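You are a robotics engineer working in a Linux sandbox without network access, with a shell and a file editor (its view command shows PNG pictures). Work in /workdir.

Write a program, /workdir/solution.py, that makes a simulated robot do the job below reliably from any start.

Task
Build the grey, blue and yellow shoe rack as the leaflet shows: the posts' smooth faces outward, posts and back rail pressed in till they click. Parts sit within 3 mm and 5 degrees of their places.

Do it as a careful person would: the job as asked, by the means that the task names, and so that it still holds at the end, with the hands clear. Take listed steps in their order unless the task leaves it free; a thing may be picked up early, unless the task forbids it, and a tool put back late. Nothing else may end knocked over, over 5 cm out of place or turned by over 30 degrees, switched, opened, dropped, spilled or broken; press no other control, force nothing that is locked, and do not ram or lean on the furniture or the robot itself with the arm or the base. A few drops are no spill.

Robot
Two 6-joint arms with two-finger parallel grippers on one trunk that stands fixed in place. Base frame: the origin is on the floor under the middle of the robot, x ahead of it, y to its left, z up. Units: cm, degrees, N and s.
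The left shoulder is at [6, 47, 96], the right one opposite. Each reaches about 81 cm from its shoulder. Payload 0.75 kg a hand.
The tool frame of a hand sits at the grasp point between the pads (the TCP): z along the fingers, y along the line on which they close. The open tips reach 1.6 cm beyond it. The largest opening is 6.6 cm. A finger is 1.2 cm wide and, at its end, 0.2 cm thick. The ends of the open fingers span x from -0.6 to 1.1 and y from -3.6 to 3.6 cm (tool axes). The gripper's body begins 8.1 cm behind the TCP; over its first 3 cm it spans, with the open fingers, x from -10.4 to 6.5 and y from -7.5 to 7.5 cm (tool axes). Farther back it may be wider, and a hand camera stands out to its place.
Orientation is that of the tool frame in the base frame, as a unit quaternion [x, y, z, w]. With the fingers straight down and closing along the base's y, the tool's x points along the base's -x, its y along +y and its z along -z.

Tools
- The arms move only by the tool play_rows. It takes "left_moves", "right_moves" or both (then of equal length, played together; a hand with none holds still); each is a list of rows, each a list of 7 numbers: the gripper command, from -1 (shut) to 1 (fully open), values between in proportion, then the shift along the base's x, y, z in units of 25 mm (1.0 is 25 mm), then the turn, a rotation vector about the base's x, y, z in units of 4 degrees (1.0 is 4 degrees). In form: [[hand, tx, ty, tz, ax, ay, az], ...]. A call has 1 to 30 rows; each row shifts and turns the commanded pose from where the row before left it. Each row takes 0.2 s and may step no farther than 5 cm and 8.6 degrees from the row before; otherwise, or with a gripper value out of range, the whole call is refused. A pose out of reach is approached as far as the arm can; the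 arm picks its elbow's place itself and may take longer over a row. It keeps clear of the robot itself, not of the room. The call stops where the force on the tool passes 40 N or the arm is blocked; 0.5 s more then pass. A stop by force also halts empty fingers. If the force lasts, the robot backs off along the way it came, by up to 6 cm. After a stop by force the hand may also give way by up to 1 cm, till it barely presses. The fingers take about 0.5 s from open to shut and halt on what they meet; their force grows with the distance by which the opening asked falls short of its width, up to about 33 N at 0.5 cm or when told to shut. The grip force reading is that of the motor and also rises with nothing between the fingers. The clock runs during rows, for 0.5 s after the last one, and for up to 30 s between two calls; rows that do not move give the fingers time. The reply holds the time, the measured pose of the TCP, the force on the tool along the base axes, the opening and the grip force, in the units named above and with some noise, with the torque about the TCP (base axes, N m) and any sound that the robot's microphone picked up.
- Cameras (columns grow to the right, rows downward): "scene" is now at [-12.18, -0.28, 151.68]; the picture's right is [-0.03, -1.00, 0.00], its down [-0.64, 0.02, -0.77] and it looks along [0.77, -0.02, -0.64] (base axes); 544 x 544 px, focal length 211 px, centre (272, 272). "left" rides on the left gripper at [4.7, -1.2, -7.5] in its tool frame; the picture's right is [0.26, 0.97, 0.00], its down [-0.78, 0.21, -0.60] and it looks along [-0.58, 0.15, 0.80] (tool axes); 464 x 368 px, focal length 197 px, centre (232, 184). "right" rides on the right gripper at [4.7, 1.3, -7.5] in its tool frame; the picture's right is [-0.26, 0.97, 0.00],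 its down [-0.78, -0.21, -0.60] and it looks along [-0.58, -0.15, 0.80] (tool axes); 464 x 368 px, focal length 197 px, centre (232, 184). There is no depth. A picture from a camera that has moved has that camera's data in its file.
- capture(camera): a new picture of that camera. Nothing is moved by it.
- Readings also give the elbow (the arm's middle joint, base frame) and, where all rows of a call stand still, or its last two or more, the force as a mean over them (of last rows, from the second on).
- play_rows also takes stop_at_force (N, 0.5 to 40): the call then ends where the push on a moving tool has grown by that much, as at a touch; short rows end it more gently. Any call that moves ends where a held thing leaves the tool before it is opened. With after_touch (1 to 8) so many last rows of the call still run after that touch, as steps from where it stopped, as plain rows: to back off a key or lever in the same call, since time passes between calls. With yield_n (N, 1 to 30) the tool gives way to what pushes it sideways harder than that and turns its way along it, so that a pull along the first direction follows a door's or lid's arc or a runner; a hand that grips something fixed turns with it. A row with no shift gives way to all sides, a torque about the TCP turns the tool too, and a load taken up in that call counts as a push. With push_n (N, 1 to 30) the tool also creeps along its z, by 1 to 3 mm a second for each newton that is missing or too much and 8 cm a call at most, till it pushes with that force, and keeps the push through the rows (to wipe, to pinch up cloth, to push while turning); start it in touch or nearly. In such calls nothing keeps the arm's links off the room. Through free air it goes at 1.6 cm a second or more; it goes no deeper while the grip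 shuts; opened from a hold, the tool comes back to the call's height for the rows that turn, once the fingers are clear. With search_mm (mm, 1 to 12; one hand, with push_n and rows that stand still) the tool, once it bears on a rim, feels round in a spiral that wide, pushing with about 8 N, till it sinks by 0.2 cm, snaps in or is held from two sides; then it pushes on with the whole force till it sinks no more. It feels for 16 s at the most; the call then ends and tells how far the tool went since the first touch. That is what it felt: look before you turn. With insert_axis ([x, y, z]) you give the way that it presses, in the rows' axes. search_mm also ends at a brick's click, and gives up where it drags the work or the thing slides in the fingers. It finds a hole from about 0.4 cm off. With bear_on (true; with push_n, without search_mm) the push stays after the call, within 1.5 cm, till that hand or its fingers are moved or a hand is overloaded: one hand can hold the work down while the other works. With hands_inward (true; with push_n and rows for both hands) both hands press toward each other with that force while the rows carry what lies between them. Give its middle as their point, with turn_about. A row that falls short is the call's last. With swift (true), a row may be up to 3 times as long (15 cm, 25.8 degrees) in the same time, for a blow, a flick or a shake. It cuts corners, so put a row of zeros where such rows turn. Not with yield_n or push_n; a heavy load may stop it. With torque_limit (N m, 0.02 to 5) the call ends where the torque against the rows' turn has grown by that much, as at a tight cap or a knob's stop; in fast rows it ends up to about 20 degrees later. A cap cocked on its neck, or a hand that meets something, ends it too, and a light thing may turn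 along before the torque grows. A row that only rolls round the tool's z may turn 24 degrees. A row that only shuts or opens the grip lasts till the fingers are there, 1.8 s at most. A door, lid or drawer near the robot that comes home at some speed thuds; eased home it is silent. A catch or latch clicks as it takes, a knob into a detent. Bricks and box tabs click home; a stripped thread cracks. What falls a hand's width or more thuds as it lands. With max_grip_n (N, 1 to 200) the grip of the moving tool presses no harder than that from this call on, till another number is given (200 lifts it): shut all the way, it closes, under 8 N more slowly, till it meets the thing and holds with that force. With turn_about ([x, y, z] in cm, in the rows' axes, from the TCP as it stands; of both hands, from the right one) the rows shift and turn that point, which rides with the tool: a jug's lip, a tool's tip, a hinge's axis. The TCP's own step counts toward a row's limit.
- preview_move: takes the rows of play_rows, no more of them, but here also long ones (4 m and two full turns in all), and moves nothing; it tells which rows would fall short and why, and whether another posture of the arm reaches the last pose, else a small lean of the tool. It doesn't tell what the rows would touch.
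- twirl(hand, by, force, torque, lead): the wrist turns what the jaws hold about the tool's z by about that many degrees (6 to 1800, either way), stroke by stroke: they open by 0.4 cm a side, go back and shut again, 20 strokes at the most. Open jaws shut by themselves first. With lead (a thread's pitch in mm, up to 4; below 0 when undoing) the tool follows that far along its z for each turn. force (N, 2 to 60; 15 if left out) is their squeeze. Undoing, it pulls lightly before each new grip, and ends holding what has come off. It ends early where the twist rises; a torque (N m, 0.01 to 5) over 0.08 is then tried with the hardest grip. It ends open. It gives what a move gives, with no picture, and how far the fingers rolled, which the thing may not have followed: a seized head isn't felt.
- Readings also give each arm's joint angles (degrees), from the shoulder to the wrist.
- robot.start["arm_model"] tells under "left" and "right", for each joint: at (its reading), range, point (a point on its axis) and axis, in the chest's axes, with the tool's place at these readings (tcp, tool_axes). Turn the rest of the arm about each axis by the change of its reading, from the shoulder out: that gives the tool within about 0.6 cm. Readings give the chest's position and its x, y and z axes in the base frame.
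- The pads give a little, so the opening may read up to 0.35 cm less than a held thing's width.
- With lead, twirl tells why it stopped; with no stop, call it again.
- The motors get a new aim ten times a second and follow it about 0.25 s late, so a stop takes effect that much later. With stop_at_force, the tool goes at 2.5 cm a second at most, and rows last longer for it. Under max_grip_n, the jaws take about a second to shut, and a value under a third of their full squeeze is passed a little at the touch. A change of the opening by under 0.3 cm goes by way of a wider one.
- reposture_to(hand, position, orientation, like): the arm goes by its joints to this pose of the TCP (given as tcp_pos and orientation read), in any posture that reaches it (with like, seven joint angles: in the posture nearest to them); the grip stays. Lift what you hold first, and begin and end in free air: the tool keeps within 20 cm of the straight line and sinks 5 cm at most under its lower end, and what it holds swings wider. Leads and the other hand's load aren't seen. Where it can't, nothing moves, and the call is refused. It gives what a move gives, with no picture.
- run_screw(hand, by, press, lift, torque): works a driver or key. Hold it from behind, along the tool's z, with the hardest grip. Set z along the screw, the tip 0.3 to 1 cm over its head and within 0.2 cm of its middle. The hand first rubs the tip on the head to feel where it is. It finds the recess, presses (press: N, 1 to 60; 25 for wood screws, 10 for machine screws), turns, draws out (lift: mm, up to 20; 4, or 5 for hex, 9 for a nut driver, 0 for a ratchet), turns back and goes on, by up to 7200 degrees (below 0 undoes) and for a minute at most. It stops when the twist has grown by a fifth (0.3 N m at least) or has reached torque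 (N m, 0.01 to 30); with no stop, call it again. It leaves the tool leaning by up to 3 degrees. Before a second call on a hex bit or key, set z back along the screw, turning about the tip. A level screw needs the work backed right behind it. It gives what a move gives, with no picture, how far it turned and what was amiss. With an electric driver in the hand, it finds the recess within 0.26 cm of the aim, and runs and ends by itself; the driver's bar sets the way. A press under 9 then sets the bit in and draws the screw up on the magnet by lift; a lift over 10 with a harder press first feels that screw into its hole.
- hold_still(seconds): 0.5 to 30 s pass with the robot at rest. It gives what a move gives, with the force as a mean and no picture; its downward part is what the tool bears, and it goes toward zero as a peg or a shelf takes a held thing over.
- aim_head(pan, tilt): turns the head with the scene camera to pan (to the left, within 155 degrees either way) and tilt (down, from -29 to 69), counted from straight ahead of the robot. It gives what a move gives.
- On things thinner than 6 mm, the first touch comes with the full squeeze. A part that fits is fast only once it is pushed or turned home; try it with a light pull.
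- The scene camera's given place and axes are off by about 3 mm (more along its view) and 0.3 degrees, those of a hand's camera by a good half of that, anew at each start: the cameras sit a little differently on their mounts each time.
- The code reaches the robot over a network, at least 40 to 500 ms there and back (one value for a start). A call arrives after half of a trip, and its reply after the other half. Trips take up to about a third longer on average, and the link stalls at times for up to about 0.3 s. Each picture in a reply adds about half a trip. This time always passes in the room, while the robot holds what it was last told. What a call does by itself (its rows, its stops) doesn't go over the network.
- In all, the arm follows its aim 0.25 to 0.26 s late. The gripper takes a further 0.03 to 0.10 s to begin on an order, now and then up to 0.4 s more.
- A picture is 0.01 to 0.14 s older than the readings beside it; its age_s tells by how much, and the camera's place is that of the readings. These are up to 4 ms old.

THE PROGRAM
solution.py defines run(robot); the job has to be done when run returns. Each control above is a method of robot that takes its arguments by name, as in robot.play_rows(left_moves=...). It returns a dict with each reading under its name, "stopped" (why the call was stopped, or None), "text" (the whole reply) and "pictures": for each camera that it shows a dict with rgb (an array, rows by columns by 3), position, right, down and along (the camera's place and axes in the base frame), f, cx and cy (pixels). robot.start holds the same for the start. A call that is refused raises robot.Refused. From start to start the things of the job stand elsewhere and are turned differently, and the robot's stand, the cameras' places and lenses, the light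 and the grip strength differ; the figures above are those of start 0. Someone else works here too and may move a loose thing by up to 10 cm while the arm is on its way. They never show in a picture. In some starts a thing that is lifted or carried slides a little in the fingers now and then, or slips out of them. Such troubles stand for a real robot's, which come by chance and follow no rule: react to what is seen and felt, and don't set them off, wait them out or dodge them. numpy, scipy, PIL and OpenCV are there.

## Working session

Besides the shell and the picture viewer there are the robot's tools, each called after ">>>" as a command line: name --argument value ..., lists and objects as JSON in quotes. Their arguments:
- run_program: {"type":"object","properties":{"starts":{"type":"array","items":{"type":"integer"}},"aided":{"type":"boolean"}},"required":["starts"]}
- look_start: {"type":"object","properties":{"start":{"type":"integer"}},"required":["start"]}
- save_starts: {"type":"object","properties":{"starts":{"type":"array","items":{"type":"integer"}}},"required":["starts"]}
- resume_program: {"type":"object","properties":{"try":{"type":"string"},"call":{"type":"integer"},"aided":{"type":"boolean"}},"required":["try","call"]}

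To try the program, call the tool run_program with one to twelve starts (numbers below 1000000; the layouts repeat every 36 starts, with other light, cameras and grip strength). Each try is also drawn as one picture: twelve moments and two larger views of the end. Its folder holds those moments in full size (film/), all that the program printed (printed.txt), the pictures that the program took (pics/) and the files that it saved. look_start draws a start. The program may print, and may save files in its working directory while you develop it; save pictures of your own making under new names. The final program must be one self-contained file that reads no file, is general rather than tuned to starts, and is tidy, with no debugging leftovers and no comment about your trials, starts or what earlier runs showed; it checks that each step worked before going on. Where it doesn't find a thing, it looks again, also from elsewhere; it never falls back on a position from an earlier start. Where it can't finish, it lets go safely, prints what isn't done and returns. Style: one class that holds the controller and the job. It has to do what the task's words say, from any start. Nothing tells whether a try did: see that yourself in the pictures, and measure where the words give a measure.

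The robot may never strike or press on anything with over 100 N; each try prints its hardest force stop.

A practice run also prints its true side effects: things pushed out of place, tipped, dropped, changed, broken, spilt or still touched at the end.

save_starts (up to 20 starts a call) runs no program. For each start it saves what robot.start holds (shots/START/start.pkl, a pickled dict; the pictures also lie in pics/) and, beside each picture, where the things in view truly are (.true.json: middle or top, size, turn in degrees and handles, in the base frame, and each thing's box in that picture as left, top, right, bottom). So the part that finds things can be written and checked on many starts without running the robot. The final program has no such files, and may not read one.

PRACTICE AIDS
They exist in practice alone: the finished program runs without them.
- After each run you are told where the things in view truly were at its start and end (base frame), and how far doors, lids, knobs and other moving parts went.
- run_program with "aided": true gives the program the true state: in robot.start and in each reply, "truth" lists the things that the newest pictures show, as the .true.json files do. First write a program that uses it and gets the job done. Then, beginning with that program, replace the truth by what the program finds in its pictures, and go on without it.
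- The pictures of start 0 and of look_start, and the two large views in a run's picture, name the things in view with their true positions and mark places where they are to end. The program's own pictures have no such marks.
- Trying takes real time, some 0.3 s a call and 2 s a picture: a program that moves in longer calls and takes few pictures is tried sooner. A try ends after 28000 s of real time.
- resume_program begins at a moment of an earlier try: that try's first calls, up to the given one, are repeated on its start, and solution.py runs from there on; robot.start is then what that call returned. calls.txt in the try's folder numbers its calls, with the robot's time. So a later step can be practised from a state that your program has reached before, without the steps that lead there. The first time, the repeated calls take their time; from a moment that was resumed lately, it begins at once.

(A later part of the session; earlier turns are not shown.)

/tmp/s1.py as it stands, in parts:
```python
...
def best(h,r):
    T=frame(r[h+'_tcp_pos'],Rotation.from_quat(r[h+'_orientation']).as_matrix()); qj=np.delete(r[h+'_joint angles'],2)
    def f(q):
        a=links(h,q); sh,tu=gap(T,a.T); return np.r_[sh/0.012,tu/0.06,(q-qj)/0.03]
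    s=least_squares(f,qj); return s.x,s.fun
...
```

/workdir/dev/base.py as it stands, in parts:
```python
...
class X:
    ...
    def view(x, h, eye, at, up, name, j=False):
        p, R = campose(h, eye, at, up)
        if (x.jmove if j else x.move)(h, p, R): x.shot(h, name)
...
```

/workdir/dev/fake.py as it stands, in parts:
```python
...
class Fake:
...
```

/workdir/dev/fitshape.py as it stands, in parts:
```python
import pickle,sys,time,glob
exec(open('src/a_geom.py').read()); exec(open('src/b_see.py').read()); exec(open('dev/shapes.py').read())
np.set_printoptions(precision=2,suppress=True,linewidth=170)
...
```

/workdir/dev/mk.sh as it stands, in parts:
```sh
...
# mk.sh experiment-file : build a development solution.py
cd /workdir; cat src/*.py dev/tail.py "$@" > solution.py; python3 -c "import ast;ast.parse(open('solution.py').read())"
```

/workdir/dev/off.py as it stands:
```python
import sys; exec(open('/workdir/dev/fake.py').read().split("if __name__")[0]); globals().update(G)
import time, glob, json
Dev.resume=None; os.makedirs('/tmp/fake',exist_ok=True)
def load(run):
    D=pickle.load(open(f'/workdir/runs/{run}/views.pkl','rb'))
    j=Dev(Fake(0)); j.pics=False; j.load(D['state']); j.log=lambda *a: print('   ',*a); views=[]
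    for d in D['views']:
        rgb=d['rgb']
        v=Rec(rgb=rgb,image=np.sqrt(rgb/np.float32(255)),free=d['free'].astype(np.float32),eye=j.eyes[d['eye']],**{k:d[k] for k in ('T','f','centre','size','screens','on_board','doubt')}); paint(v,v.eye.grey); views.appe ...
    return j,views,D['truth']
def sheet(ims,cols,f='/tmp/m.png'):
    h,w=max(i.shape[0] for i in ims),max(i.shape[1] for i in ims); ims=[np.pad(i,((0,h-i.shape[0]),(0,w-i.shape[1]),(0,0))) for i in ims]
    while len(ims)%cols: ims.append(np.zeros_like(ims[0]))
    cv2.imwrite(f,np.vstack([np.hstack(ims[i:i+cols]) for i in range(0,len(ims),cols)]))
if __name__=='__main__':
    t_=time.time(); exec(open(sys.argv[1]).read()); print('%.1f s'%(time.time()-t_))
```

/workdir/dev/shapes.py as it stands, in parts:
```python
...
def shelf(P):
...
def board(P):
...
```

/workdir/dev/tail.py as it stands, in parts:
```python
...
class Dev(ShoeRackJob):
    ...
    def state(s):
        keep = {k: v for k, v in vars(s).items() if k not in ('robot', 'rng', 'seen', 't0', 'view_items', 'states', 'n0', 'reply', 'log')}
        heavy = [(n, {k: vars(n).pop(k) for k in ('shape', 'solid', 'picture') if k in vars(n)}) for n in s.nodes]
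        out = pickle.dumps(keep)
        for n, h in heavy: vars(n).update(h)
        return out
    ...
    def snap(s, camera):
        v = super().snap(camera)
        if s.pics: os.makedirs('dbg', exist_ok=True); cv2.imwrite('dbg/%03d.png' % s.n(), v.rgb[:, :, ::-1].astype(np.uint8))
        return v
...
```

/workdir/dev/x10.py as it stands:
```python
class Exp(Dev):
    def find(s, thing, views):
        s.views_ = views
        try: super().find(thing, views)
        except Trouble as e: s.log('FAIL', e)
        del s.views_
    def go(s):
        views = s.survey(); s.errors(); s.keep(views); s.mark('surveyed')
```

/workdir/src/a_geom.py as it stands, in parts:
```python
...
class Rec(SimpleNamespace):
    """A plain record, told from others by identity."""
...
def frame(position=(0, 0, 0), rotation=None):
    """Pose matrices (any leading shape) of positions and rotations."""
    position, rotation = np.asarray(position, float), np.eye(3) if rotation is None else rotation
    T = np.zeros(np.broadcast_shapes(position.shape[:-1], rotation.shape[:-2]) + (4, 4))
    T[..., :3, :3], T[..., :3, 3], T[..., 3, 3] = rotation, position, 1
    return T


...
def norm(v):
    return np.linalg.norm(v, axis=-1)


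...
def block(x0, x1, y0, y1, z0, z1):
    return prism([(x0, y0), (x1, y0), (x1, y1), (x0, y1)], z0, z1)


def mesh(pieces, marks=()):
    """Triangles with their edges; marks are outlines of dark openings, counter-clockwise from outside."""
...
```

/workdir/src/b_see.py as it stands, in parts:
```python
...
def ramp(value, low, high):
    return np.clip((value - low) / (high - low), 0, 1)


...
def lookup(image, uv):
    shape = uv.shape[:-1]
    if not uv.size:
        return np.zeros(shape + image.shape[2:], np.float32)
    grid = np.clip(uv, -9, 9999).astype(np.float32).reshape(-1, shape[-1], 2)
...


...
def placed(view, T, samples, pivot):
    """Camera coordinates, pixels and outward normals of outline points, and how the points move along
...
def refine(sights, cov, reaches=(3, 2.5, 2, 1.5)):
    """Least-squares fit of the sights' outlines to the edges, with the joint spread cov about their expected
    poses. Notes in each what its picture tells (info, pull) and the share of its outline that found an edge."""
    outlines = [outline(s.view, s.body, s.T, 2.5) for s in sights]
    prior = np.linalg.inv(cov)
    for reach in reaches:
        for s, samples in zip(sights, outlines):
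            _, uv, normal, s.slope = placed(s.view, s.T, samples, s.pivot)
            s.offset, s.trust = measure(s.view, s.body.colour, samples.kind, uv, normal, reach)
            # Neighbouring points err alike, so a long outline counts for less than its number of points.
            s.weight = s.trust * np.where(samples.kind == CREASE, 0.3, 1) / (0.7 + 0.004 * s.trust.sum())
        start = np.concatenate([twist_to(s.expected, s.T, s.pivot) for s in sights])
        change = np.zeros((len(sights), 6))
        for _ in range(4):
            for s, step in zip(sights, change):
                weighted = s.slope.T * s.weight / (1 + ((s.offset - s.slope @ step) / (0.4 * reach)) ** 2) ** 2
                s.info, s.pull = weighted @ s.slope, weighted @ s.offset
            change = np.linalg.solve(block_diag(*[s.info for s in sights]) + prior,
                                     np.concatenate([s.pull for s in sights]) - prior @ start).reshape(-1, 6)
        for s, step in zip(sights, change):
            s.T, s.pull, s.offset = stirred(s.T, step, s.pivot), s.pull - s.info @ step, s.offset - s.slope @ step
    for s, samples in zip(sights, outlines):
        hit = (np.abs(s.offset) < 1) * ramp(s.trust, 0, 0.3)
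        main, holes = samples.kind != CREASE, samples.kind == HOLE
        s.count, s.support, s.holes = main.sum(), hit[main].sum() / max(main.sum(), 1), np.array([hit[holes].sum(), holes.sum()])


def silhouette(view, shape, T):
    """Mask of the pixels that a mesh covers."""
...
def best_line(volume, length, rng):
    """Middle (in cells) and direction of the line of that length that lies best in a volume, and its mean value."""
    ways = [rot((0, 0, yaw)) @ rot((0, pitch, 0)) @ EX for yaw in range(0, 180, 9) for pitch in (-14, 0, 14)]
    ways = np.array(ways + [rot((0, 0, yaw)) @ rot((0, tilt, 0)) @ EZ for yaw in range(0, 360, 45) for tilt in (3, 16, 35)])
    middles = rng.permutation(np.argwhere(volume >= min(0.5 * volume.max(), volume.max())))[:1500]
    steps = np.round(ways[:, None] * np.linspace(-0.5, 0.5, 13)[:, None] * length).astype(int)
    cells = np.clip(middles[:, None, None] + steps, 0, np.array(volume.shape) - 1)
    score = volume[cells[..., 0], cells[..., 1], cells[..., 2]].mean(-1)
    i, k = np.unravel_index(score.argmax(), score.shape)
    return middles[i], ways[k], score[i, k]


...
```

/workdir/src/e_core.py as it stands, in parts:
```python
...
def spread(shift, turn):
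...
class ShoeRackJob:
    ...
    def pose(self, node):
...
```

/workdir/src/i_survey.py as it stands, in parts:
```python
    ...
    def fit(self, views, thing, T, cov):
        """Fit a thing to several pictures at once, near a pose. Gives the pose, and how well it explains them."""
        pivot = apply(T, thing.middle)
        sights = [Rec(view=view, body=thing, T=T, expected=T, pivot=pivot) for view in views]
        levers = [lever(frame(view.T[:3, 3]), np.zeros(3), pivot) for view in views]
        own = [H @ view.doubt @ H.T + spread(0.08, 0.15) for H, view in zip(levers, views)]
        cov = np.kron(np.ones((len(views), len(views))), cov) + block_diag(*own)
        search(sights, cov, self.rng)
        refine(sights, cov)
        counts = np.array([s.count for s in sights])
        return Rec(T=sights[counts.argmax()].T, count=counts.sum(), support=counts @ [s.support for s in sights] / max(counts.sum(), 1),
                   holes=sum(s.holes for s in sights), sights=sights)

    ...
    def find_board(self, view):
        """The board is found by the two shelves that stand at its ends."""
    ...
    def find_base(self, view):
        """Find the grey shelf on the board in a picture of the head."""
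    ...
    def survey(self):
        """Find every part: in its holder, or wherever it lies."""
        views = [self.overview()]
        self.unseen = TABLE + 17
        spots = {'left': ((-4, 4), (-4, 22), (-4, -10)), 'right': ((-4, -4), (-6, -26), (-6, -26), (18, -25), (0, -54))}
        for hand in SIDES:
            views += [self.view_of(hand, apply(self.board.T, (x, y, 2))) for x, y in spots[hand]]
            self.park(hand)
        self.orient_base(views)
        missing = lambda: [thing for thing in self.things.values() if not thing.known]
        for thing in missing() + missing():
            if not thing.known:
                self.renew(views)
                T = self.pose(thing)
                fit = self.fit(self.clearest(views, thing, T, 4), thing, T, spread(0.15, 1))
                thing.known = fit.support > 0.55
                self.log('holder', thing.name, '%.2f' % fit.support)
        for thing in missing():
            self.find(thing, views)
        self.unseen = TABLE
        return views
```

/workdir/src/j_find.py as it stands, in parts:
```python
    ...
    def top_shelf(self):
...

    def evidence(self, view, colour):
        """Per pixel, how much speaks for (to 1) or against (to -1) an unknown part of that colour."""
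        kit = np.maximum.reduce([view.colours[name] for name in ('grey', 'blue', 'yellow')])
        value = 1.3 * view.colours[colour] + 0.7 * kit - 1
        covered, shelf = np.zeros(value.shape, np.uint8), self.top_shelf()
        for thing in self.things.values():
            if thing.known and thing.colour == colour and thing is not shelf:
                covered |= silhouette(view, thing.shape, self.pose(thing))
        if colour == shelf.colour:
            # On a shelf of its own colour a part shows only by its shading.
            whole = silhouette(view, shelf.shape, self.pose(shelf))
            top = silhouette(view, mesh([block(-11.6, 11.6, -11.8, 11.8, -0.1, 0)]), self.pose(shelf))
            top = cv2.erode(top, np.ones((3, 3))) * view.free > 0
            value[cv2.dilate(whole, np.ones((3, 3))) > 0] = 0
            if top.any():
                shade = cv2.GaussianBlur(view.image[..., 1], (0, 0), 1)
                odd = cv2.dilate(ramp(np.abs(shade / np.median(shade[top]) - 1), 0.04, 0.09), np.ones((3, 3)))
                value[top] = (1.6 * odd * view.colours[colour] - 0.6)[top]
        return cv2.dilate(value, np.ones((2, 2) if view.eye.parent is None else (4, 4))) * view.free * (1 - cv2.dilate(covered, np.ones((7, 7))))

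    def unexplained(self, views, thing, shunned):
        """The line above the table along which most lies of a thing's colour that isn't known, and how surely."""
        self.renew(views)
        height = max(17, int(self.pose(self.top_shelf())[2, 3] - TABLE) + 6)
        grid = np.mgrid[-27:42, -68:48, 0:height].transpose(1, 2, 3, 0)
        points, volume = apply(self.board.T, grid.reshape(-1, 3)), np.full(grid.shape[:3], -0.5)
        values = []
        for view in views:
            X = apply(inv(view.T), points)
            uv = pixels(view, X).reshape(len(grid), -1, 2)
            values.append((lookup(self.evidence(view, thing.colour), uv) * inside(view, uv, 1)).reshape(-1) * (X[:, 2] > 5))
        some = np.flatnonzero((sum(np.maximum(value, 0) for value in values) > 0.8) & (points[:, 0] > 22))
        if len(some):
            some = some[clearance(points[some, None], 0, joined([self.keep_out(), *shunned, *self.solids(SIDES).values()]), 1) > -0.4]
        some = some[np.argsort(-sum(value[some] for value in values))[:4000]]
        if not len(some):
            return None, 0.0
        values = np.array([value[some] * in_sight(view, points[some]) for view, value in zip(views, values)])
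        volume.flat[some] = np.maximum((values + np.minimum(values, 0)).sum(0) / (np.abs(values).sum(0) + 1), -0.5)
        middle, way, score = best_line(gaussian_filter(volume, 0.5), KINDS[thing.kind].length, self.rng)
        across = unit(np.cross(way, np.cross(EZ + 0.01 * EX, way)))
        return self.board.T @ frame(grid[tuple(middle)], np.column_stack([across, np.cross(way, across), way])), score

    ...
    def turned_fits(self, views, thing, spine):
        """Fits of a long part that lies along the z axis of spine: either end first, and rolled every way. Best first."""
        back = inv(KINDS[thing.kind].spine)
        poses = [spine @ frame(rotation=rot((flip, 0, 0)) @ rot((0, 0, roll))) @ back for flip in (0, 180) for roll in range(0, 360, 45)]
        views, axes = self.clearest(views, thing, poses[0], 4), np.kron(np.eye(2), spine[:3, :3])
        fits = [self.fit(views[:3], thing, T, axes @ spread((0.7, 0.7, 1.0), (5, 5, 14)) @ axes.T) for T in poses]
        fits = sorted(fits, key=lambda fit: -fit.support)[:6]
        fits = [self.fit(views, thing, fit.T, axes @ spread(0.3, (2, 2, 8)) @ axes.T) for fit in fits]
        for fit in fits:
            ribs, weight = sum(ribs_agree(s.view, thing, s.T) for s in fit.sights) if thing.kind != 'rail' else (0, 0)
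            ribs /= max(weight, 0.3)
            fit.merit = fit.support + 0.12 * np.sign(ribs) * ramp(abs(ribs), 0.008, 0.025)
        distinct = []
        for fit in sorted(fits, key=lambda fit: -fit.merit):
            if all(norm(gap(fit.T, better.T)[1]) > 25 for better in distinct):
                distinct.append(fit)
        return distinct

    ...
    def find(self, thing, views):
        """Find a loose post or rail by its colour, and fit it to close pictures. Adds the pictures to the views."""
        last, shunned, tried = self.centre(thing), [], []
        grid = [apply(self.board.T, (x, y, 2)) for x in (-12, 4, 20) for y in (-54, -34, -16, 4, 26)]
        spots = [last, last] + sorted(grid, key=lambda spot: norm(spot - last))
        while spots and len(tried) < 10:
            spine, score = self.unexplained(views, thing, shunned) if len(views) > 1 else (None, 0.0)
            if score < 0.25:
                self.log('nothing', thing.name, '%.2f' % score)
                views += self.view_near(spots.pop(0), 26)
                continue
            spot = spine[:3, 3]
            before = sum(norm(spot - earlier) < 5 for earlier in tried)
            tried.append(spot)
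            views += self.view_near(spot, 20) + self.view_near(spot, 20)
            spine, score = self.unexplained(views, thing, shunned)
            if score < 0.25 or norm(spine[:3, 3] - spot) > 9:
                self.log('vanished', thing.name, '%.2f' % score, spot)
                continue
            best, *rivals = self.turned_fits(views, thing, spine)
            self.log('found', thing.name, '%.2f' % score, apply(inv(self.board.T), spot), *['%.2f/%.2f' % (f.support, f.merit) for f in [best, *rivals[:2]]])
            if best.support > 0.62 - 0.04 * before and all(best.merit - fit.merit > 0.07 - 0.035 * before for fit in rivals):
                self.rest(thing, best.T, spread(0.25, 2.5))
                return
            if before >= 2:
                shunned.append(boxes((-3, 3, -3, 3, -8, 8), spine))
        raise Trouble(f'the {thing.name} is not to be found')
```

View /tmp/m.png

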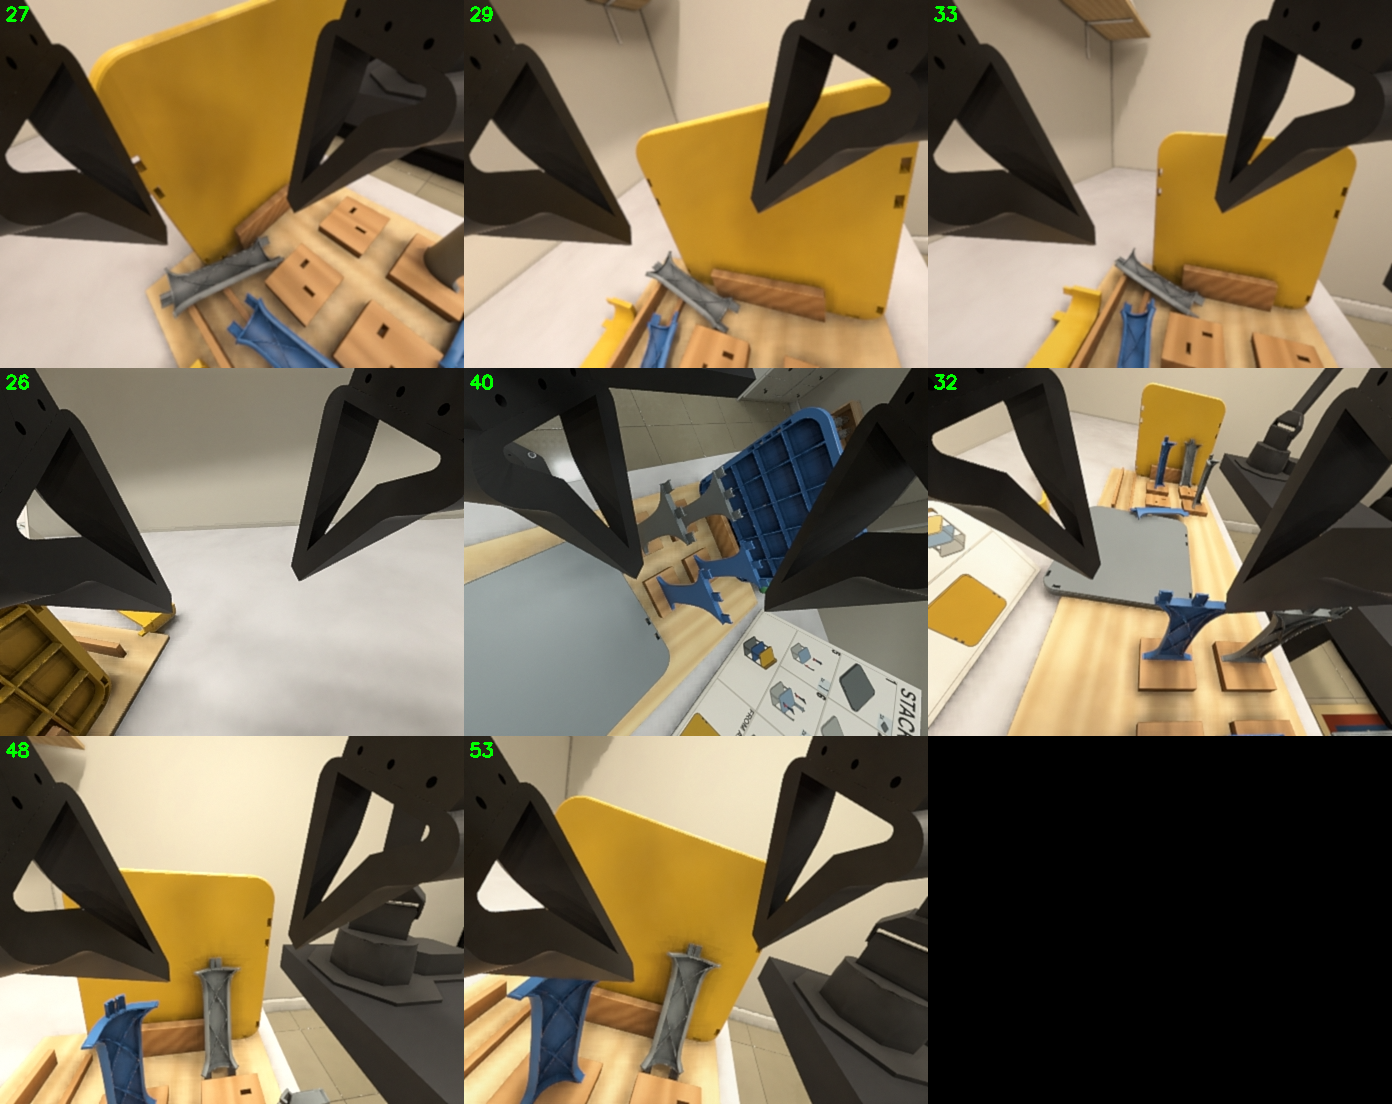

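```bash
cd /workdir && cat > dev/ed.py <<'E'
def sub(f,a,b):
    f='/workdir/'+f; s=open(f).read(); assert s.count(a)==1,(f,a,s.count(a)); open(f,'w').write(s.replace(a,b))
def between(f,a,b,new):
    f='/workdir/'+f; s=open(f).read(); i=s.index(a); j=s.index(b,i) if b else len(s); open(f,'w').write(s[:i]+new+s[j:])
E
python3 - <<'E'
exec(open('/workdir/dev/ed.py').read())
sub('dev/tail.py',"DOWN = ","import sys, types\nsys.modules['recmod'] = types.ModuleType('recmod'); sys.modules['recmod'].Rec = Rec; Rec.__module__ = 'recmod'\nDOWN = ")
between('src/j_find.py',"    def evidence(","    def unexplained(",'''    def evidence(self, view, colour):
        """Per pixel, how much speaks for (to 1) or against (to -1) an unknown part of that colour."""
        kit = np.maximum.reduce([view.colours[name] for name in ('grey', 'blue', 'yellow')])
        value = 1.3 * view.colours[colour] + 0.7 * kit - 1
        (alike, unlike), shelf = np.zeros((2, *value.shape), np.uint8), self.top_shelf()
        for thing in self.things.values():
            if thing.known:
                (alike if thing.colour == colour else unlike)[silhouette(view, thing.shape, self.pose(thing)) > 0] = 1
        value[cv2.dilate(alike, np.ones((5, 5))) > 0] = 0
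        # Against its own colour, on the table or on a shelf, a part shows only by its shading.
        shade = cv2.GaussianBlur(view.image[..., 1], (0, 0), 1) + 0.02
        odd = lambda level: 1.6 * cv2.dilate(ramp(np.abs(shade / level - 1), 0.04, 0.09), np.ones((3, 3))) * view.colours[colour] - 0.6
        if colour == 'grey':
            level = cv2.medianBlur((240 * cv2.dilate(shade, np.ones((9, 9)))).astype(np.uint8), 41) / np.float32(240)
            bare = (cv2.dilate(alike, np.ones((5, 5))) == 0) & (cv2.erode(unlike, np.ones((3, 3))) == 0)
            value[bare] = np.minimum(value, odd(np.maximum(level - 0.04, shade)))[bare]
        if colour == shelf.colour:
            top = silhouette(view, mesh([block(-11.6, 11.6, -11.8, 11.8, -0.1, 0)]), self.pose(shelf))
            for thing in self.things.values():
                if thing.known and thing.colour == colour and thing is not shelf:
                    top &= 1 - cv2.dilate(silhouette(view, thing.shape, self.pose(thing)), np.ones((5, 5)))
            top = cv2.erode(top, np.ones((3, 3))) * view.free > 0
            if top.any():
                value[top] = odd(np.median(shade[top]))[top]
        return cv2.dilate(value, np.ones((2, 2) if view.eye.parent is None else (3, 3))) * view.free

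''')
sub('src/j_find.py',"self.board.T @ frame(grid[tuple(middle)],","self.board.T @ frame(grid[0, 0, 0] + middle,")
sub('src/b_see.py','''    return middles[i], ways[k], score[i, k]
''','''    middle, way, cells = middles[i], ways[k], np.argwhere(volume > 0.4 * score[i, k])
    for _ in range(2):
        along = (cells - middle) @ way
        near = cells[(np.abs(along) < length / 2 + 1) & (norm(cells - middle - np.outer(along, way)) < 3.2)]
        if len(near) > 20:
            weights = volume[tuple(near.T)] ** 2
            middle, way = weights @ near / weights.sum(), np.linalg.eigh(np.cov(near.T, aweights=weights) + 3 * np.outer(way, way))[1][:, 2]
    return middle, way, score[i, k]
''')
sub('src/b_see.py','''        s.count, s.support, s.holes =''','''        _, uv, normal, _ = placed(s.view, s.T, samples, s.pivot)
        s.painted = lookup(s.view.colours[s.body.colour], uv - 1.5 * normal)[main].sum()
        s.count, s.support, s.holes =''')
sub('src/i_survey.py','''        return Rec(T=sights[counts.argmax()].T, count=counts.sum(), support=counts @ [s.support for s in sights] / max(counts.sum(), 1),
                   holes=sum(s.holes for s in sights), sights=sights)''','''        total = max(counts.sum(), 20)
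        return Rec(T=sights[counts.argmax()].T, support=counts @ [s.support for s in sights] / total, sights=sights,
                   painted=sum(s.painted for s in sights) / total, holes=sum(s.holes for s in sights))''')
sub('src/j_find.py',"ramp(abs(ribs), 0.008, 0.025)","ramp(abs(ribs), 0.008, 0.025) - 0.5 * (1 - ramp(fit.painted, 0.1, 0.5))")
sub('src/j_find.py',"'%.2f/%.2f' % (f.support, f.merit)","'%.2f/%.2f/%.1f' % (f.support, f.merit, f.painted)")
sub('src/j_find.py',"if best.support > 0.62 - 0.04 * before and","if min(best.support, best.merit) > 0.62 - 0.04 * before and")
sub('src/j_find.py',"axes @ spread((0.7, 0.7, 1.0), (5, 5, 14)) @ axes.T","axes @ spread((1.0, 0.7, 1.0), (5, 6, 14)) @ axes.T")
sub('src/i_survey.py',"        for thing in missing():\n            self.find","        for thing in sorted(missing(), key=lambda thing: thing.colour == 'grey'):\n            self.find")
E
dev/mk.sh dev/x10.py; cat > /tmp/t.py <<'E'
j=Dev(Fake(0)); j.pics=False; j.log=lambda *a: print(*a)
v=j.snap('scene'); j.find_board(v); j.find_base(v); j.state()
th=j.things['grey corner post 1']; sp,sc=j.unexplained([v,v],th,[]); print(sp[:3,3],sc); F=j.turned_fits([v],th,sp); print([(f.support,f.painted) for f in F])
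E
OMP_NUM_THREADS=1 timeout 100 python3 dev/off.py /tmp/t.py
```

```text
orient 0.71/0.22 0.41/0.13 0.98/0.96 0.62/0.42
[ 53.12 -39.02  74.9 ] 0.202316869203057
[(np.float64(0.4753808541731401), np.float64(0.3727347200567072)), (np.float64(0.480849609375), np.float64(0.2973398971557617)), (np.float64(0.43342053448712387), np.float64(0.29610342449612087)), (np.float64(0.35683804466610863), np.float64(0.2252652985709054)), (np.float64(0.36810147762298584), np.float32(0.20359898)), (np.float64(0.30465948014032274), np.float64(0.14247845468066989))]
1.3 s
```

>>> run_program --starts '[0,5,11,19,21,22,25,26,29,32]' --aided true

```text
start 0: the program ran to its end; ended at 119 s after 39 calls; force stops 0; side effects: none; picture: runs/026_start0/film.png
truly, at the start (base frame, cm): grey rack shelf middle [47.4, 1.4, 75.7], turned -99.0 degrees; grey corner post middle [44.3, -15.8, 76.8], turned -80.0 degrees; grey corner post middle [41.3, -31.1, 83.1], turned -90.0 degrees; grey side post middle [42.4, 19.7, 83.1], turned -90.0 degrees; grey side post middle [42.4, 28.7, 83.1], turned -90.0 degrees; blue rack shelf middle [48.8, 38.8, 88.0], turned 0.0 degrees; blue corner post middle [63.0, -13.9, 75.5], turned 119.0 degrees; blue corner post middle [52.3, -31.1, 83.1], turned -90.0 degrees; blue side post middle [53.4, 19.7, 83.1], turned -90.0 degrees; blue side post middle [53.4, 28.7, 83.1], turned -90.0 degrees; yellow rack shelf middle [48.9, -42.2, 88.0], turned 0.0 degrees; yellow back rail middle [49.0, -53.1, 77.0], turned -6.0 degrees; rack parts board middle [52.9, -1.6, 76.9], turned -90.0 degrees
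truly, at the end (base frame, cm): grey rack shelf middle [47.4, 1.4, 75.7], turned -99.0 degrees; grey corner post middle [44.3, -15.8, 76.8], turned -80.0 degrees; grey corner post middle [41.3, -31.1, 83.1], turned -90.0 degrees; grey side post middle [42.4, 19.7, 83.1], turned -90.0 degrees; grey side post middle [42.4, 28.7, 83.1], turned -90.0 degrees; blue rack shelf middle [48.8, 38.8, 88.0], turned 0.0 degrees; blue corner post middle [63.0, -13.9, 75.5], turned 119.0 degrees; blue corner post middle [52.3, -31.1, 83.1], turned -90.0 degrees; blue side post middle [53.4, 19.7, 83.1], turned -90.0 degrees; blue side post middle [53.4, 28.7, 83.1], turned -90.0 degrees; yellow rack shelf middle [48.9, -42.2, 88.0], turned 0.0 degrees; yellow back rail middle [49.0, -53.1, 77.0], turned -6.0 degrees; rack parts board middle [52.9, -1.6, 76.9], turned -90.0 degrees
cpu 15 s, 39 calls, time 118

start 5: the program ran to its end; ended at 90 s after 33 calls; force stops 0; side effects: none; picture: runs/026_start5/film.png
truly, at the start (base frame, cm): grey rack shelf middle [45.5, 4.9, 75.7], turned -85.0 degrees; grey corner post middle [33.9, -17.4, 83.1], turned -90.0 degrees; grey corner post middle [33.9, -26.4, 83.1], turned -90.0 degrees; grey side post middle [35.0, 24.4, 83.1], turned -90.0 degrees; grey side post middle [35.0, 33.4, 83.1], turned -90.0 degrees; blue rack shelf middle [41.5, 43.5, 88.0], turned 0.0 degrees; blue corner post middle [44.9, -17.4, 83.1], turned -90.0 degrees; blue corner post middle [43.9, -33.3, 82.9], turned -128.0 degrees; blue side post middle [46.0, 24.4, 83.1], turned -90.0 degrees; blue side post middle [46.0, 33.4, 83.1], turned -90.0 degrees; yellow rack shelf middle [41.5, -37.5, 88.0], turned 0.0 degrees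; yellow back rail middle [61.7, -30.2, 76.7], turned 89.0 degrees; rack parts board middle [45.5, 3.0, 76.9], turned -90.0 degrees; green football shirt middle [39.6, 59.7, 77.0], its own corners (two of the hem, then the upper outer ends) [[36.1, 60.8, 74.1], [37.1, 66.6, 74.2], [35.2, 62.9, 76.3], [43.1, 59.7, 74.1]], the middle of its top edge [43.0, 66.0, 74.2], 21% lying open; shoe rack leaflet middle [78.3, 28.9, 87.3], turned -90.0 degrees
truly, at the end (base frame, cm): grey rack shelf middle [45.5, 4.9, 75.7], turned -85.0 degrees; grey corner post middle [33.9, -17.4, 83.1], turned -90.0 degrees; grey corner post middle [33.9, -26.4, 83.1], turned -90.0 degrees; grey side post middle [35.0, 24.4, 83.1], turned -90.0 degrees; grey side post middle [35.0, 33.4, 83.1], turned -90.0 degrees; blue rack shelf middle [41.5, 43.5, 88.0], turned 0.0 degrees; blue corner post middle [44.9, -17.4, 83.1], turned -90.0 degrees; blue corner post middle [43.9, -33.3, 82.9], turned -128.0 degrees; blue side post middle [46.0, 24.4, 83.1], turned -90.0 degrees; blue side post middle [46.0, 33.4, 83.1], turned -90.0 degrees; yellow rack shelf middle [41.5, -37.5, 88.0], turned 0.0 degrees; yellow back rail middle [61.7, -30.2, 76.7], turned 89.0 degrees; rack parts board middle [45.5, 3.0, 76.9], turned -90.0 degrees
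cpu 11 s, 33 calls, time 89

start 11: the program ran to its end; ended at 107 s after 42 calls; force stops 0; side effects: none; picture: runs/026_start11/film.png
truly, at the start (base frame, cm): grey rack shelf middle [57.9, 15.5, 75.7], turned -177.0 degrees; grey corner post middle [42.6, 3.0, 75.1], turned -170.0 degrees; grey corner post middle [43.9, -26.2, 82.9], turned -126.0 degrees; grey side post middle [40.4, 31.2, 83.1], turned -90.0 degrees; grey side post middle [40.3, 40.2, 83.1], turned -90.0 degrees; blue rack shelf middle [46.7, 50.4, 88.0], turned 0.0 degrees; blue corner post middle [50.6, -10.5, 83.1], turned -90.0 degrees; blue corner post middle [50.6, -19.5, 83.1], turned -90.0 degrees; blue side post middle [51.4, 31.3, 83.1], turned -90.0 degrees; blue side post middle [51.3, 40.3, 83.1], turned -90.0 degrees; yellow rack shelf middle [47.3, -30.6, 88.0], turned 0.0 degrees; yellow back rail middle [72.2, -21.5, 76.2], turned -100.0 degrees; rack parts board middle [51.0, 9.9, 76.9], turned -90.0 degrees
truly, at the end (base frame, cm): grey rack shelf middle [57.9, 15.5, 75.7], turned -177.0 degrees; grey corner post middle [42.6, 3.0, 75.1], turned -170.0 degrees; grey corner post middle [43.9, -26.2, 82.9], turned -126.0 degrees; grey side post middle [40.4, 31.2, 83.1], turned -90.0 degrees; grey side post middle [40.3, 40.2, 83.1], turned -90.0 degrees; blue rack shelf middle [46.7, 50.4, 88.0], turned 0.0 degrees; blue corner post middle [50.6, -10.5, 83.1], turned -90.0 degrees; blue corner post middle [50.6, -19.5, 83.1], turned -90.0 degrees; blue side post middle [51.4, 31.3, 83.1], turned -90.0 degrees; blue side post middle [51.3, 40.3, 83.1], turned -90.0 degrees; yellow rack shelf middle [47.3, -30.6, 88.0], turned 0.0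 degrees; yellow back rail middle [72.2, -21.5, 76.2], turned -100.0 degrees; rack parts board middle [51.0, 9.9, 76.9], turned -90.0 degrees
cpu 18 s, 42 calls, time 107

start 19: the program ran to its end; ended at 140 s after 48 calls; force stops 0; side effects: none; picture: runs/026_start19/film.png
truly, at the start (base frame, cm): grey rack shelf middle [51.8, -5.1, 75.7], turned 171.0 degrees; grey corner post middle [38.9, -27.4, 83.1], turned -90.0 degrees; grey corner post middle [53.7, -43.2, 77.6], turned -91.0 degrees; grey side post middle [40.0, 14.4, 83.1], turned -90.0 degrees; grey side post middle [40.0, 23.4, 83.1], turned -90.0 degrees; blue rack shelf middle [46.5, 33.5, 88.0], turned 0.0 degrees; blue corner post middle [49.9, -27.4, 83.1], turned -90.0 degrees; blue corner post middle [49.1, -42.0, 78.1], turned 90.0 degrees; blue side post middle [51.0, 14.4, 83.1], turned -90.0 degrees; blue side post middle [51.0, 23.4, 83.1], turned -90.0 degrees; yellow rack shelf middle [46.5, -47.5, 88.0], turned 0.0 degrees; yellow back rail middle [77.8, -31.2, 77.0], turned 62.0 degrees; rack parts board middle [50.5, -7.0, 76.9], turned -90.0 degrees
truly, at the end (base frame, cm): grey rack shelf middle [51.8, -5.1, 75.7], turned 171.0 degrees; grey corner post middle [38.9, -27.4, 83.1], turned -90.0 degrees; grey corner post middle [53.7, -43.2, 77.6], turned -91.0 degrees; grey side post middle [40.0, 14.4, 83.1], turned -90.0 degrees; grey side post middle [40.0, 23.4, 83.1], turned -90.0 degrees; blue rack shelf middle [46.5, 33.5, 88.0], turned 0.0 degrees; blue corner post middle [49.9, -27.4, 83.1], turned -90.0 degrees; blue corner post middle [49.1, -42.0, 78.1], turned 90.0 degrees; blue side post middle [51.0, 14.4, 83.1], turned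 -90.0 degrees; blue side post middle [51.0, 23.4, 83.1], turned -90.0 degrees; yellow rack shelf middle [46.5, -47.5, 88.0], turned 0.0 degrees; yellow back rail middle [77.8, -31.2, 77.0], turned 62.0 degrees; rack parts board middle [50.5, -7.0, 76.9], turned -90.0 degrees
cpu 27 s, 48 calls, time 139

start 21: the program ran to its end; ended at 101 s after 37 calls; force stops 0; side effects: none; picture: runs/026_start21/film.png
truly, at the start (base frame, cm): grey rack shelf middle [52.3, -2.0, 75.7], turned -5.0 degrees; grey corner post middle [33.9, -22.5, 83.1], turned -90.0 degrees; grey corner post middle [36.3, -37.6, 82.8], turned -130.0 degrees; grey side post middle [35.0, 19.3, 83.1], turned -90.0 degrees; grey side post middle [35.0, 28.3, 83.1], turned -90.0 degrees; blue rack shelf middle [42.0, 38.5, 88.0], turned 0.0 degrees; blue corner post middle [45.9, -16.1, 75.9], turned 115.0 degrees; blue corner post middle [44.9, -31.5, 83.1], turned -90.0 degrees; blue side post middle [46.0, 19.3, 83.1], turned -90.0 degrees; blue side post middle [46.0, 28.3, 83.1], turned -90.0 degrees; yellow rack shelf middle [41.5, -42.5, 88.0], turned 0.0 degrees; yellow back rail middle [76.1, -18.7, 77.0], turned 109.0 degrees; rack parts board middle [45.5, -2.0, 76.9], turned -90.0 degrees; green football shirt middle [39.6, 54.7, 77.0], its own corners (two of the hem, then the upper outer ends) [[36.1, 55.8, 74.1], [37.1, 61.6, 74.2], [35.2, 57.9, 76.3], [43.1, 54.7, 74.1]], the middle of its top edge [43.0, 61.0, 74.2], 21% lying open
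truly, at the end (base frame, cm): grey rack shelf middle [52.3, -2.0, 75.7], turned -5.0 degrees; grey corner post middle [33.9, -22.5, 83.1], turned -90.0 degrees; grey corner post middle [36.3, -37.6, 82.8], turned -130.0 degrees; grey side post middle [35.0, 19.3, 83.1], turned -90.0 degrees; grey side post middle [35.0, 28.3, 83.1], turned -90.0 degrees; blue rack shelf middle [42.0, 38.5, 88.0], turned 0.0 degrees; blue corner post middle [45.9, -16.1, 75.9], turned 115.0 degrees; blue corner post middle [44.9, -31.5, 83.1], turned -90.0 degrees; blue side post middle [46.0, 19.3, 83.1], turned -90.0 degrees; blue side post middle [46.0, 28.3, 83.1], turned -90.0 degrees; yellow rack shelf middle [41.5, -42.5, 88.0], turned 0.0 degrees; yellow back rail middle [76.1, -18.7, 77.0], turned 109.0 degrees; rack parts board middle [45.5, -2.0, 76.9], turned -90.0 degrees
cpu 15 s, 37 calls, time 100

start 22: the program ran to its end; ended at 152 s after 50 calls; force stops 0; side effects: none; picture: runs/026_start22/film.png
truly, at the start (base frame, cm): grey rack shelf middle [46.0, -9.1, 75.7], turned 92.0 degrees; grey corner post middle [36.6, -32.6, 83.1], turned -88.0 degrees; grey corner post middle [55.6, -48.9, 78.2], turned -88.0 degrees; grey side post middle [36.4, 9.2, 83.1], turned -88.0 degrees; grey side post middle [36.1, 18.2, 83.1], turned -88.0 degrees; blue rack shelf middle [42.3, 28.5, 88.0], turned 2.0 degrees; blue corner post middle [39.5, -27.8, 76.9], turned 92.0 degrees; blue corner post middle [55.2, -36.6, 78.1], turned 14.0 degrees; blue side post middle [47.4, 9.6, 83.1], turned -88.0 degrees; blue side post middle [47.1, 18.6, 83.1], turned -88.0 degrees; yellow rack shelf middle [44.7, -52.4, 88.0], turned 2.0 degrees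; yellow back rail middle [65.1, -30.9, 76.7], turned 91.0 degrees; rack parts board middle [47.5, -11.8, 76.9], turned -88.0 degrees
truly, at the end (base frame, cm): grey rack shelf middle [46.0, -9.1, 75.7], turned 92.0 degrees; grey corner post middle [36.6, -32.6, 83.1], turned -88.0 degrees; grey corner post middle [55.6, -48.9, 78.2], turned -88.0 degrees; grey side post middle [36.4, 9.2, 83.1], turned -88.0 degrees; grey side post middle [36.1, 18.2, 83.1], turned -88.0 degrees; blue rack shelf middle [42.3, 28.5, 88.0], turned 2.0 degrees; blue corner post middle [39.5, -27.8, 76.9], turned 92.0 degrees; blue corner post middle [55.2, -36.6, 78.1], turned 14.0 degrees; blue side post middle [47.4, 9.6, 83.1], turned -88.0 degrees; blue side post middle [47.1, 18.6, 83.1], turned -88.0 degrees; yellow rack shelf middle [44.7, -52.4, 88.0], turned 2.0 degrees; yellow back rail middle [65.1, -30.9, 76.7], turned 91.0 degrees; rack parts board middle [47.5, -11.8, 76.9], turned -88.0 degrees; green football shirt middle [39.6, 44.7, 77.0], its own corners (two of the hem, then the upper outer ends) [[36.1, 45.8, 74.1], [37.1, 51.6, 74.2], [35.2, 47.9, 76.3], [43.1, 44.7, 74.1]], the middle of its top edge [43.0, 51.0, 74.2], 21% lying open
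cpu 24 s, 50 calls, time 151

start 25: the program ran to its end; ended at 107 s after 40 calls; force stops 0; side effects: none; picture: runs/026_start25/film.png
truly, at the start (base frame, cm): grey rack shelf middle [53.2, -6.3, 75.7], turned -87.0 degrees; grey corner post middle [37.1, -32.1, 77.1], turned 12.0 degrees; grey corner post middle [34.9, -40.3, 76.8], turned 71.0 degrees; grey side post middle [41.1, 14.5, 83.1], turned -87.0 degrees; grey side post middle [40.7, 23.5, 83.1], turned -87.0 degrees; blue rack shelf middle [46.6, 34.0, 88.0], turned 3.0 degrees; blue corner post middle [54.2, -34.6, 78.5], turned -147.0 degrees; blue corner post middle [44.1, -42.6, 77.7], turned 103.0 degrees; blue side post middle [52.1, 15.1, 83.1], turned -87.0 degrees; blue side post middle [51.6, 24.1, 83.1], turned -87.0 degrees; yellow rack shelf middle [50.8, -46.9, 88.0], turned 3.0 degrees; yellow back rail middle [64.2, -32.2, 77.9], turned -87.0 degrees; rack parts board middle [52.7, -6.3, 76.9], turned -87.0 degrees
truly, at the end (base frame, cm): grey rack shelf middle [53.2, -6.3, 75.7], turned -87.0 degrees; grey corner post middle [37.1, -32.1, 77.1], turned 12.0 degrees; grey corner post middle [34.9, -40.3, 76.8], turned 71.0 degrees; grey side post middle [41.1, 14.5, 83.1], turned -87.0 degrees; grey side post middle [40.7, 23.5, 83.1], turned -87.0 degrees; blue rack shelf middle [46.6, 34.0, 88.0], turned 3.0 degrees; blue corner post middle [54.2, -34.6, 78.5], turned -147.0 degrees; blue corner post middle [44.1, -42.6, 77.7], turned 103.0 degrees; blue side post middle [52.1, 15.1, 83.1], turned -87.0 degrees; blue side post middle [51.6, 24.1, 83.1], turned -87.0 degrees; yellow rack shelf middle [50.8, -46.9, 88.0], turned 3.0 degrees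; yellow back rail middle [64.2, -32.2, 77.9], turned -87.0 degrees; rack parts board middle [52.7, -6.3, 76.9], turned -87.0 degrees
cpu 18 s, 40 calls, time 107

start 26: the program ran to its end; ended at 122 s after 41 calls; force stops 0; side effects: none; picture: runs/026_start26/film.png
truly, at the start (base frame, cm): grey rack shelf middle [57.2, -2.2, 75.7], turned -169.0 degrees; grey corner post middle [43.7, -21.1, 76.8], turned -80.0 degrees; grey corner post middle [73.0, -35.9, 75.9], turned -172.0 degrees; grey side post middle [41.3, 14.9, 83.1], turned -89.0 degrees; grey side post middle [41.1, 23.9, 83.1], turned -89.0 degrees; blue rack shelf middle [47.3, 34.2, 88.0], turned 1.0 degrees; blue corner post middle [37.0, -15.1, 76.8], turned 84.0 degrees; blue side post middle [52.3, 15.2, 83.1], turned -89.0 degrees; blue side post middle [52.1, 24.2, 83.1], turned -89.0 degrees; yellow rack shelf middle [49.2, -46.8, 88.0], turned 1.0 degrees; yellow back rail middle [63.0, -32.5, 77.9], turned -89.0 degrees; rack parts board middle [52.3, -6.2, 76.9], turned -89.0 degrees
truly, at the end (base frame, cm): grey rack shelf middle [57.2, -2.2, 75.7], turned -169.0 degrees; grey corner post middle [43.7, -21.1, 76.8], turned -80.0 degrees; grey corner post middle [73.0, -35.9, 75.9], turned -172.0 degrees; grey side post middle [41.3, 14.9, 83.1], turned -89.0 degrees; grey side post middle [41.1, 23.9, 83.1], turned -89.0 degrees; blue rack shelf middle [47.3, 34.2, 88.0], turned 1.0 degrees; blue corner post middle [37.0, -15.1, 76.8], turned 84.0 degrees; blue side post middle [52.3, 15.2, 83.1], turned -89.0 degrees; blue side post middle [52.1, 24.2, 83.1], turned -89.0 degrees; yellow rack shelf middle [49.2, -46.8, 88.0], turned 1.0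 degrees; yellow back rail middle [63.0, -32.5, 77.9], turned -89.0 degrees; rack parts board middle [52.3, -6.2, 76.9], turned -89.0 degrees
cpu 18 s, 41 calls, time 121

start 29: the program ran to its end; ended at 86 s after 33 calls; force stops 0; side effects: none; picture: runs/026_start29/film.png
truly, at the start (base frame, cm): grey rack shelf middle [49.5, 2.2, 75.7], turned 101.0 degrees; grey corner post middle [35.5, -21.2, 83.1], turned -92.0 degrees; grey corner post middle [33.2, -35.9, 76.9], turned -90.0 degrees; grey side post middle [38.2, 20.5, 83.1], turned -92.0 degrees; grey side post middle [38.6, 29.5, 83.1], turned -92.0 degrees; blue rack shelf middle [45.5, 39.4, 88.0], turned -2.0 degrees; blue corner post middle [46.5, -21.7, 83.1], turned -92.0 degrees; blue corner post middle [37.3, -36.7, 77.9], turned 86.0 degrees; blue side post middle [49.2, 20.1, 83.1], turned -92.0 degrees; blue side post middle [49.6, 29.1, 83.1], turned -92.0 degrees; yellow rack shelf middle [42.2, -41.6, 88.0], turned -2.0 degrees; yellow back rail middle [56.9, -28.2, 77.9], turned -92.0 degrees; rack parts board middle [47.8, -1.3, 76.9], turned -92.0 degrees
truly, at the end (base frame, cm): grey rack shelf middle [49.5, 2.2, 75.7], turned 101.0 degrees; grey corner post middle [35.5, -21.2, 83.1], turned -92.0 degrees; grey corner post middle [33.2, -35.9, 76.9], turned -90.0 degrees; grey side post middle [38.2, 20.5, 83.1], turned -92.0 degrees; grey side post middle [38.6, 29.5, 83.1], turned -92.0 degrees; blue rack shelf middle [45.5, 39.4, 88.0], turned -2.0 degrees; blue corner post middle [46.5, -21.7, 83.1], turned -92.0 degrees; blue corner post middle [37.3, -36.7, 77.9], turned 86.0 degrees; blue side post middle [49.2, 20.1, 83.1], turned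 -92.0 degrees; blue side post middle [49.6, 29.1, 83.1], turned -92.0 degrees; yellow rack shelf middle [42.2, -41.6, 88.0], turned -2.0 degrees; yellow back rail middle [56.9, -28.2, 77.9], turned -92.0 degrees; rack parts board middle [47.8, -1.3, 76.9], turned -92.0 degrees
cpu 11 s, 33 calls, time 86

start 32: the program ran to its end; ended at 315 s after 95 calls; force stops 0; side effects: none; picture: runs/026_start32/film.png
truly, at the start (base frame, cm): grey rack shelf middle [53.1, 0.1, 75.7], turned 95.0 degrees; grey corner post middle [41.7, -24.6, 83.1], turned -90.0 degrees; grey corner post middle [60.9, -40.2, 82.9], turned -143.0 degrees; grey side post middle [42.5, 17.3, 83.1], turned -90.0 degrees; grey side post middle [42.4, 26.3, 83.1], turned -90.0 degrees; blue rack shelf middle [48.9, 36.4, 88.0], turned 0.0 degrees; blue corner post middle [52.7, -24.5, 83.1], turned -90.0 degrees; blue corner post middle [48.7, -54.7, 75.9], turned 123.0 degrees; blue side post middle [53.5, 17.3, 83.1], turned -90.0 degrees; blue side post middle [53.4, 26.3, 83.1], turned -90.0 degrees; yellow rack shelf middle [49.4, -44.5, 88.0], turned 0.0 degrees; yellow back rail middle [75.2, -34.7, 76.2], turned -107.0 degrees; rack parts board middle [53.1, -4.1, 76.9], turned -90.0 degrees
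truly, at the end (base frame, cm): grey rack shelf middle [53.1, 0.1, 75.7], turned 95.0 degrees; grey corner post middle [41.7, -24.6, 83.1], turned -90.0 degrees; grey corner post middle [60.9, -40.2, 82.9], turned -143.0 degrees; grey side post middle [42.5, 17.3, 83.1], turned -90.0 degrees; grey side post middle [42.4, 26.3, 83.1], turned -90.0 degrees; blue rack shelf middle [48.9, 36.4, 88.0], turned 0.0 degrees; blue corner post middle [52.7, -24.5, 83.1], turned -90.0 degrees; blue corner post middle [48.7, -54.7, 75.9], turned 123.0 degrees; blue side post middle [53.5, 17.3, 83.1], turned -90.0 degrees; blue side post middle [53.4, 26.3, 83.1], turned -90.0 degrees; yellow rack shelf middle [49.4, -44.5, 88.0], turned 0.0 degrees; yellow back rail middle [75.2, -34.7, 76.2], turned -107.0 degrees; rack parts board middle [53.1, -4.1, 76.9], turned -90.0 degrees
cpu 64 s, 95 calls, time 314
```

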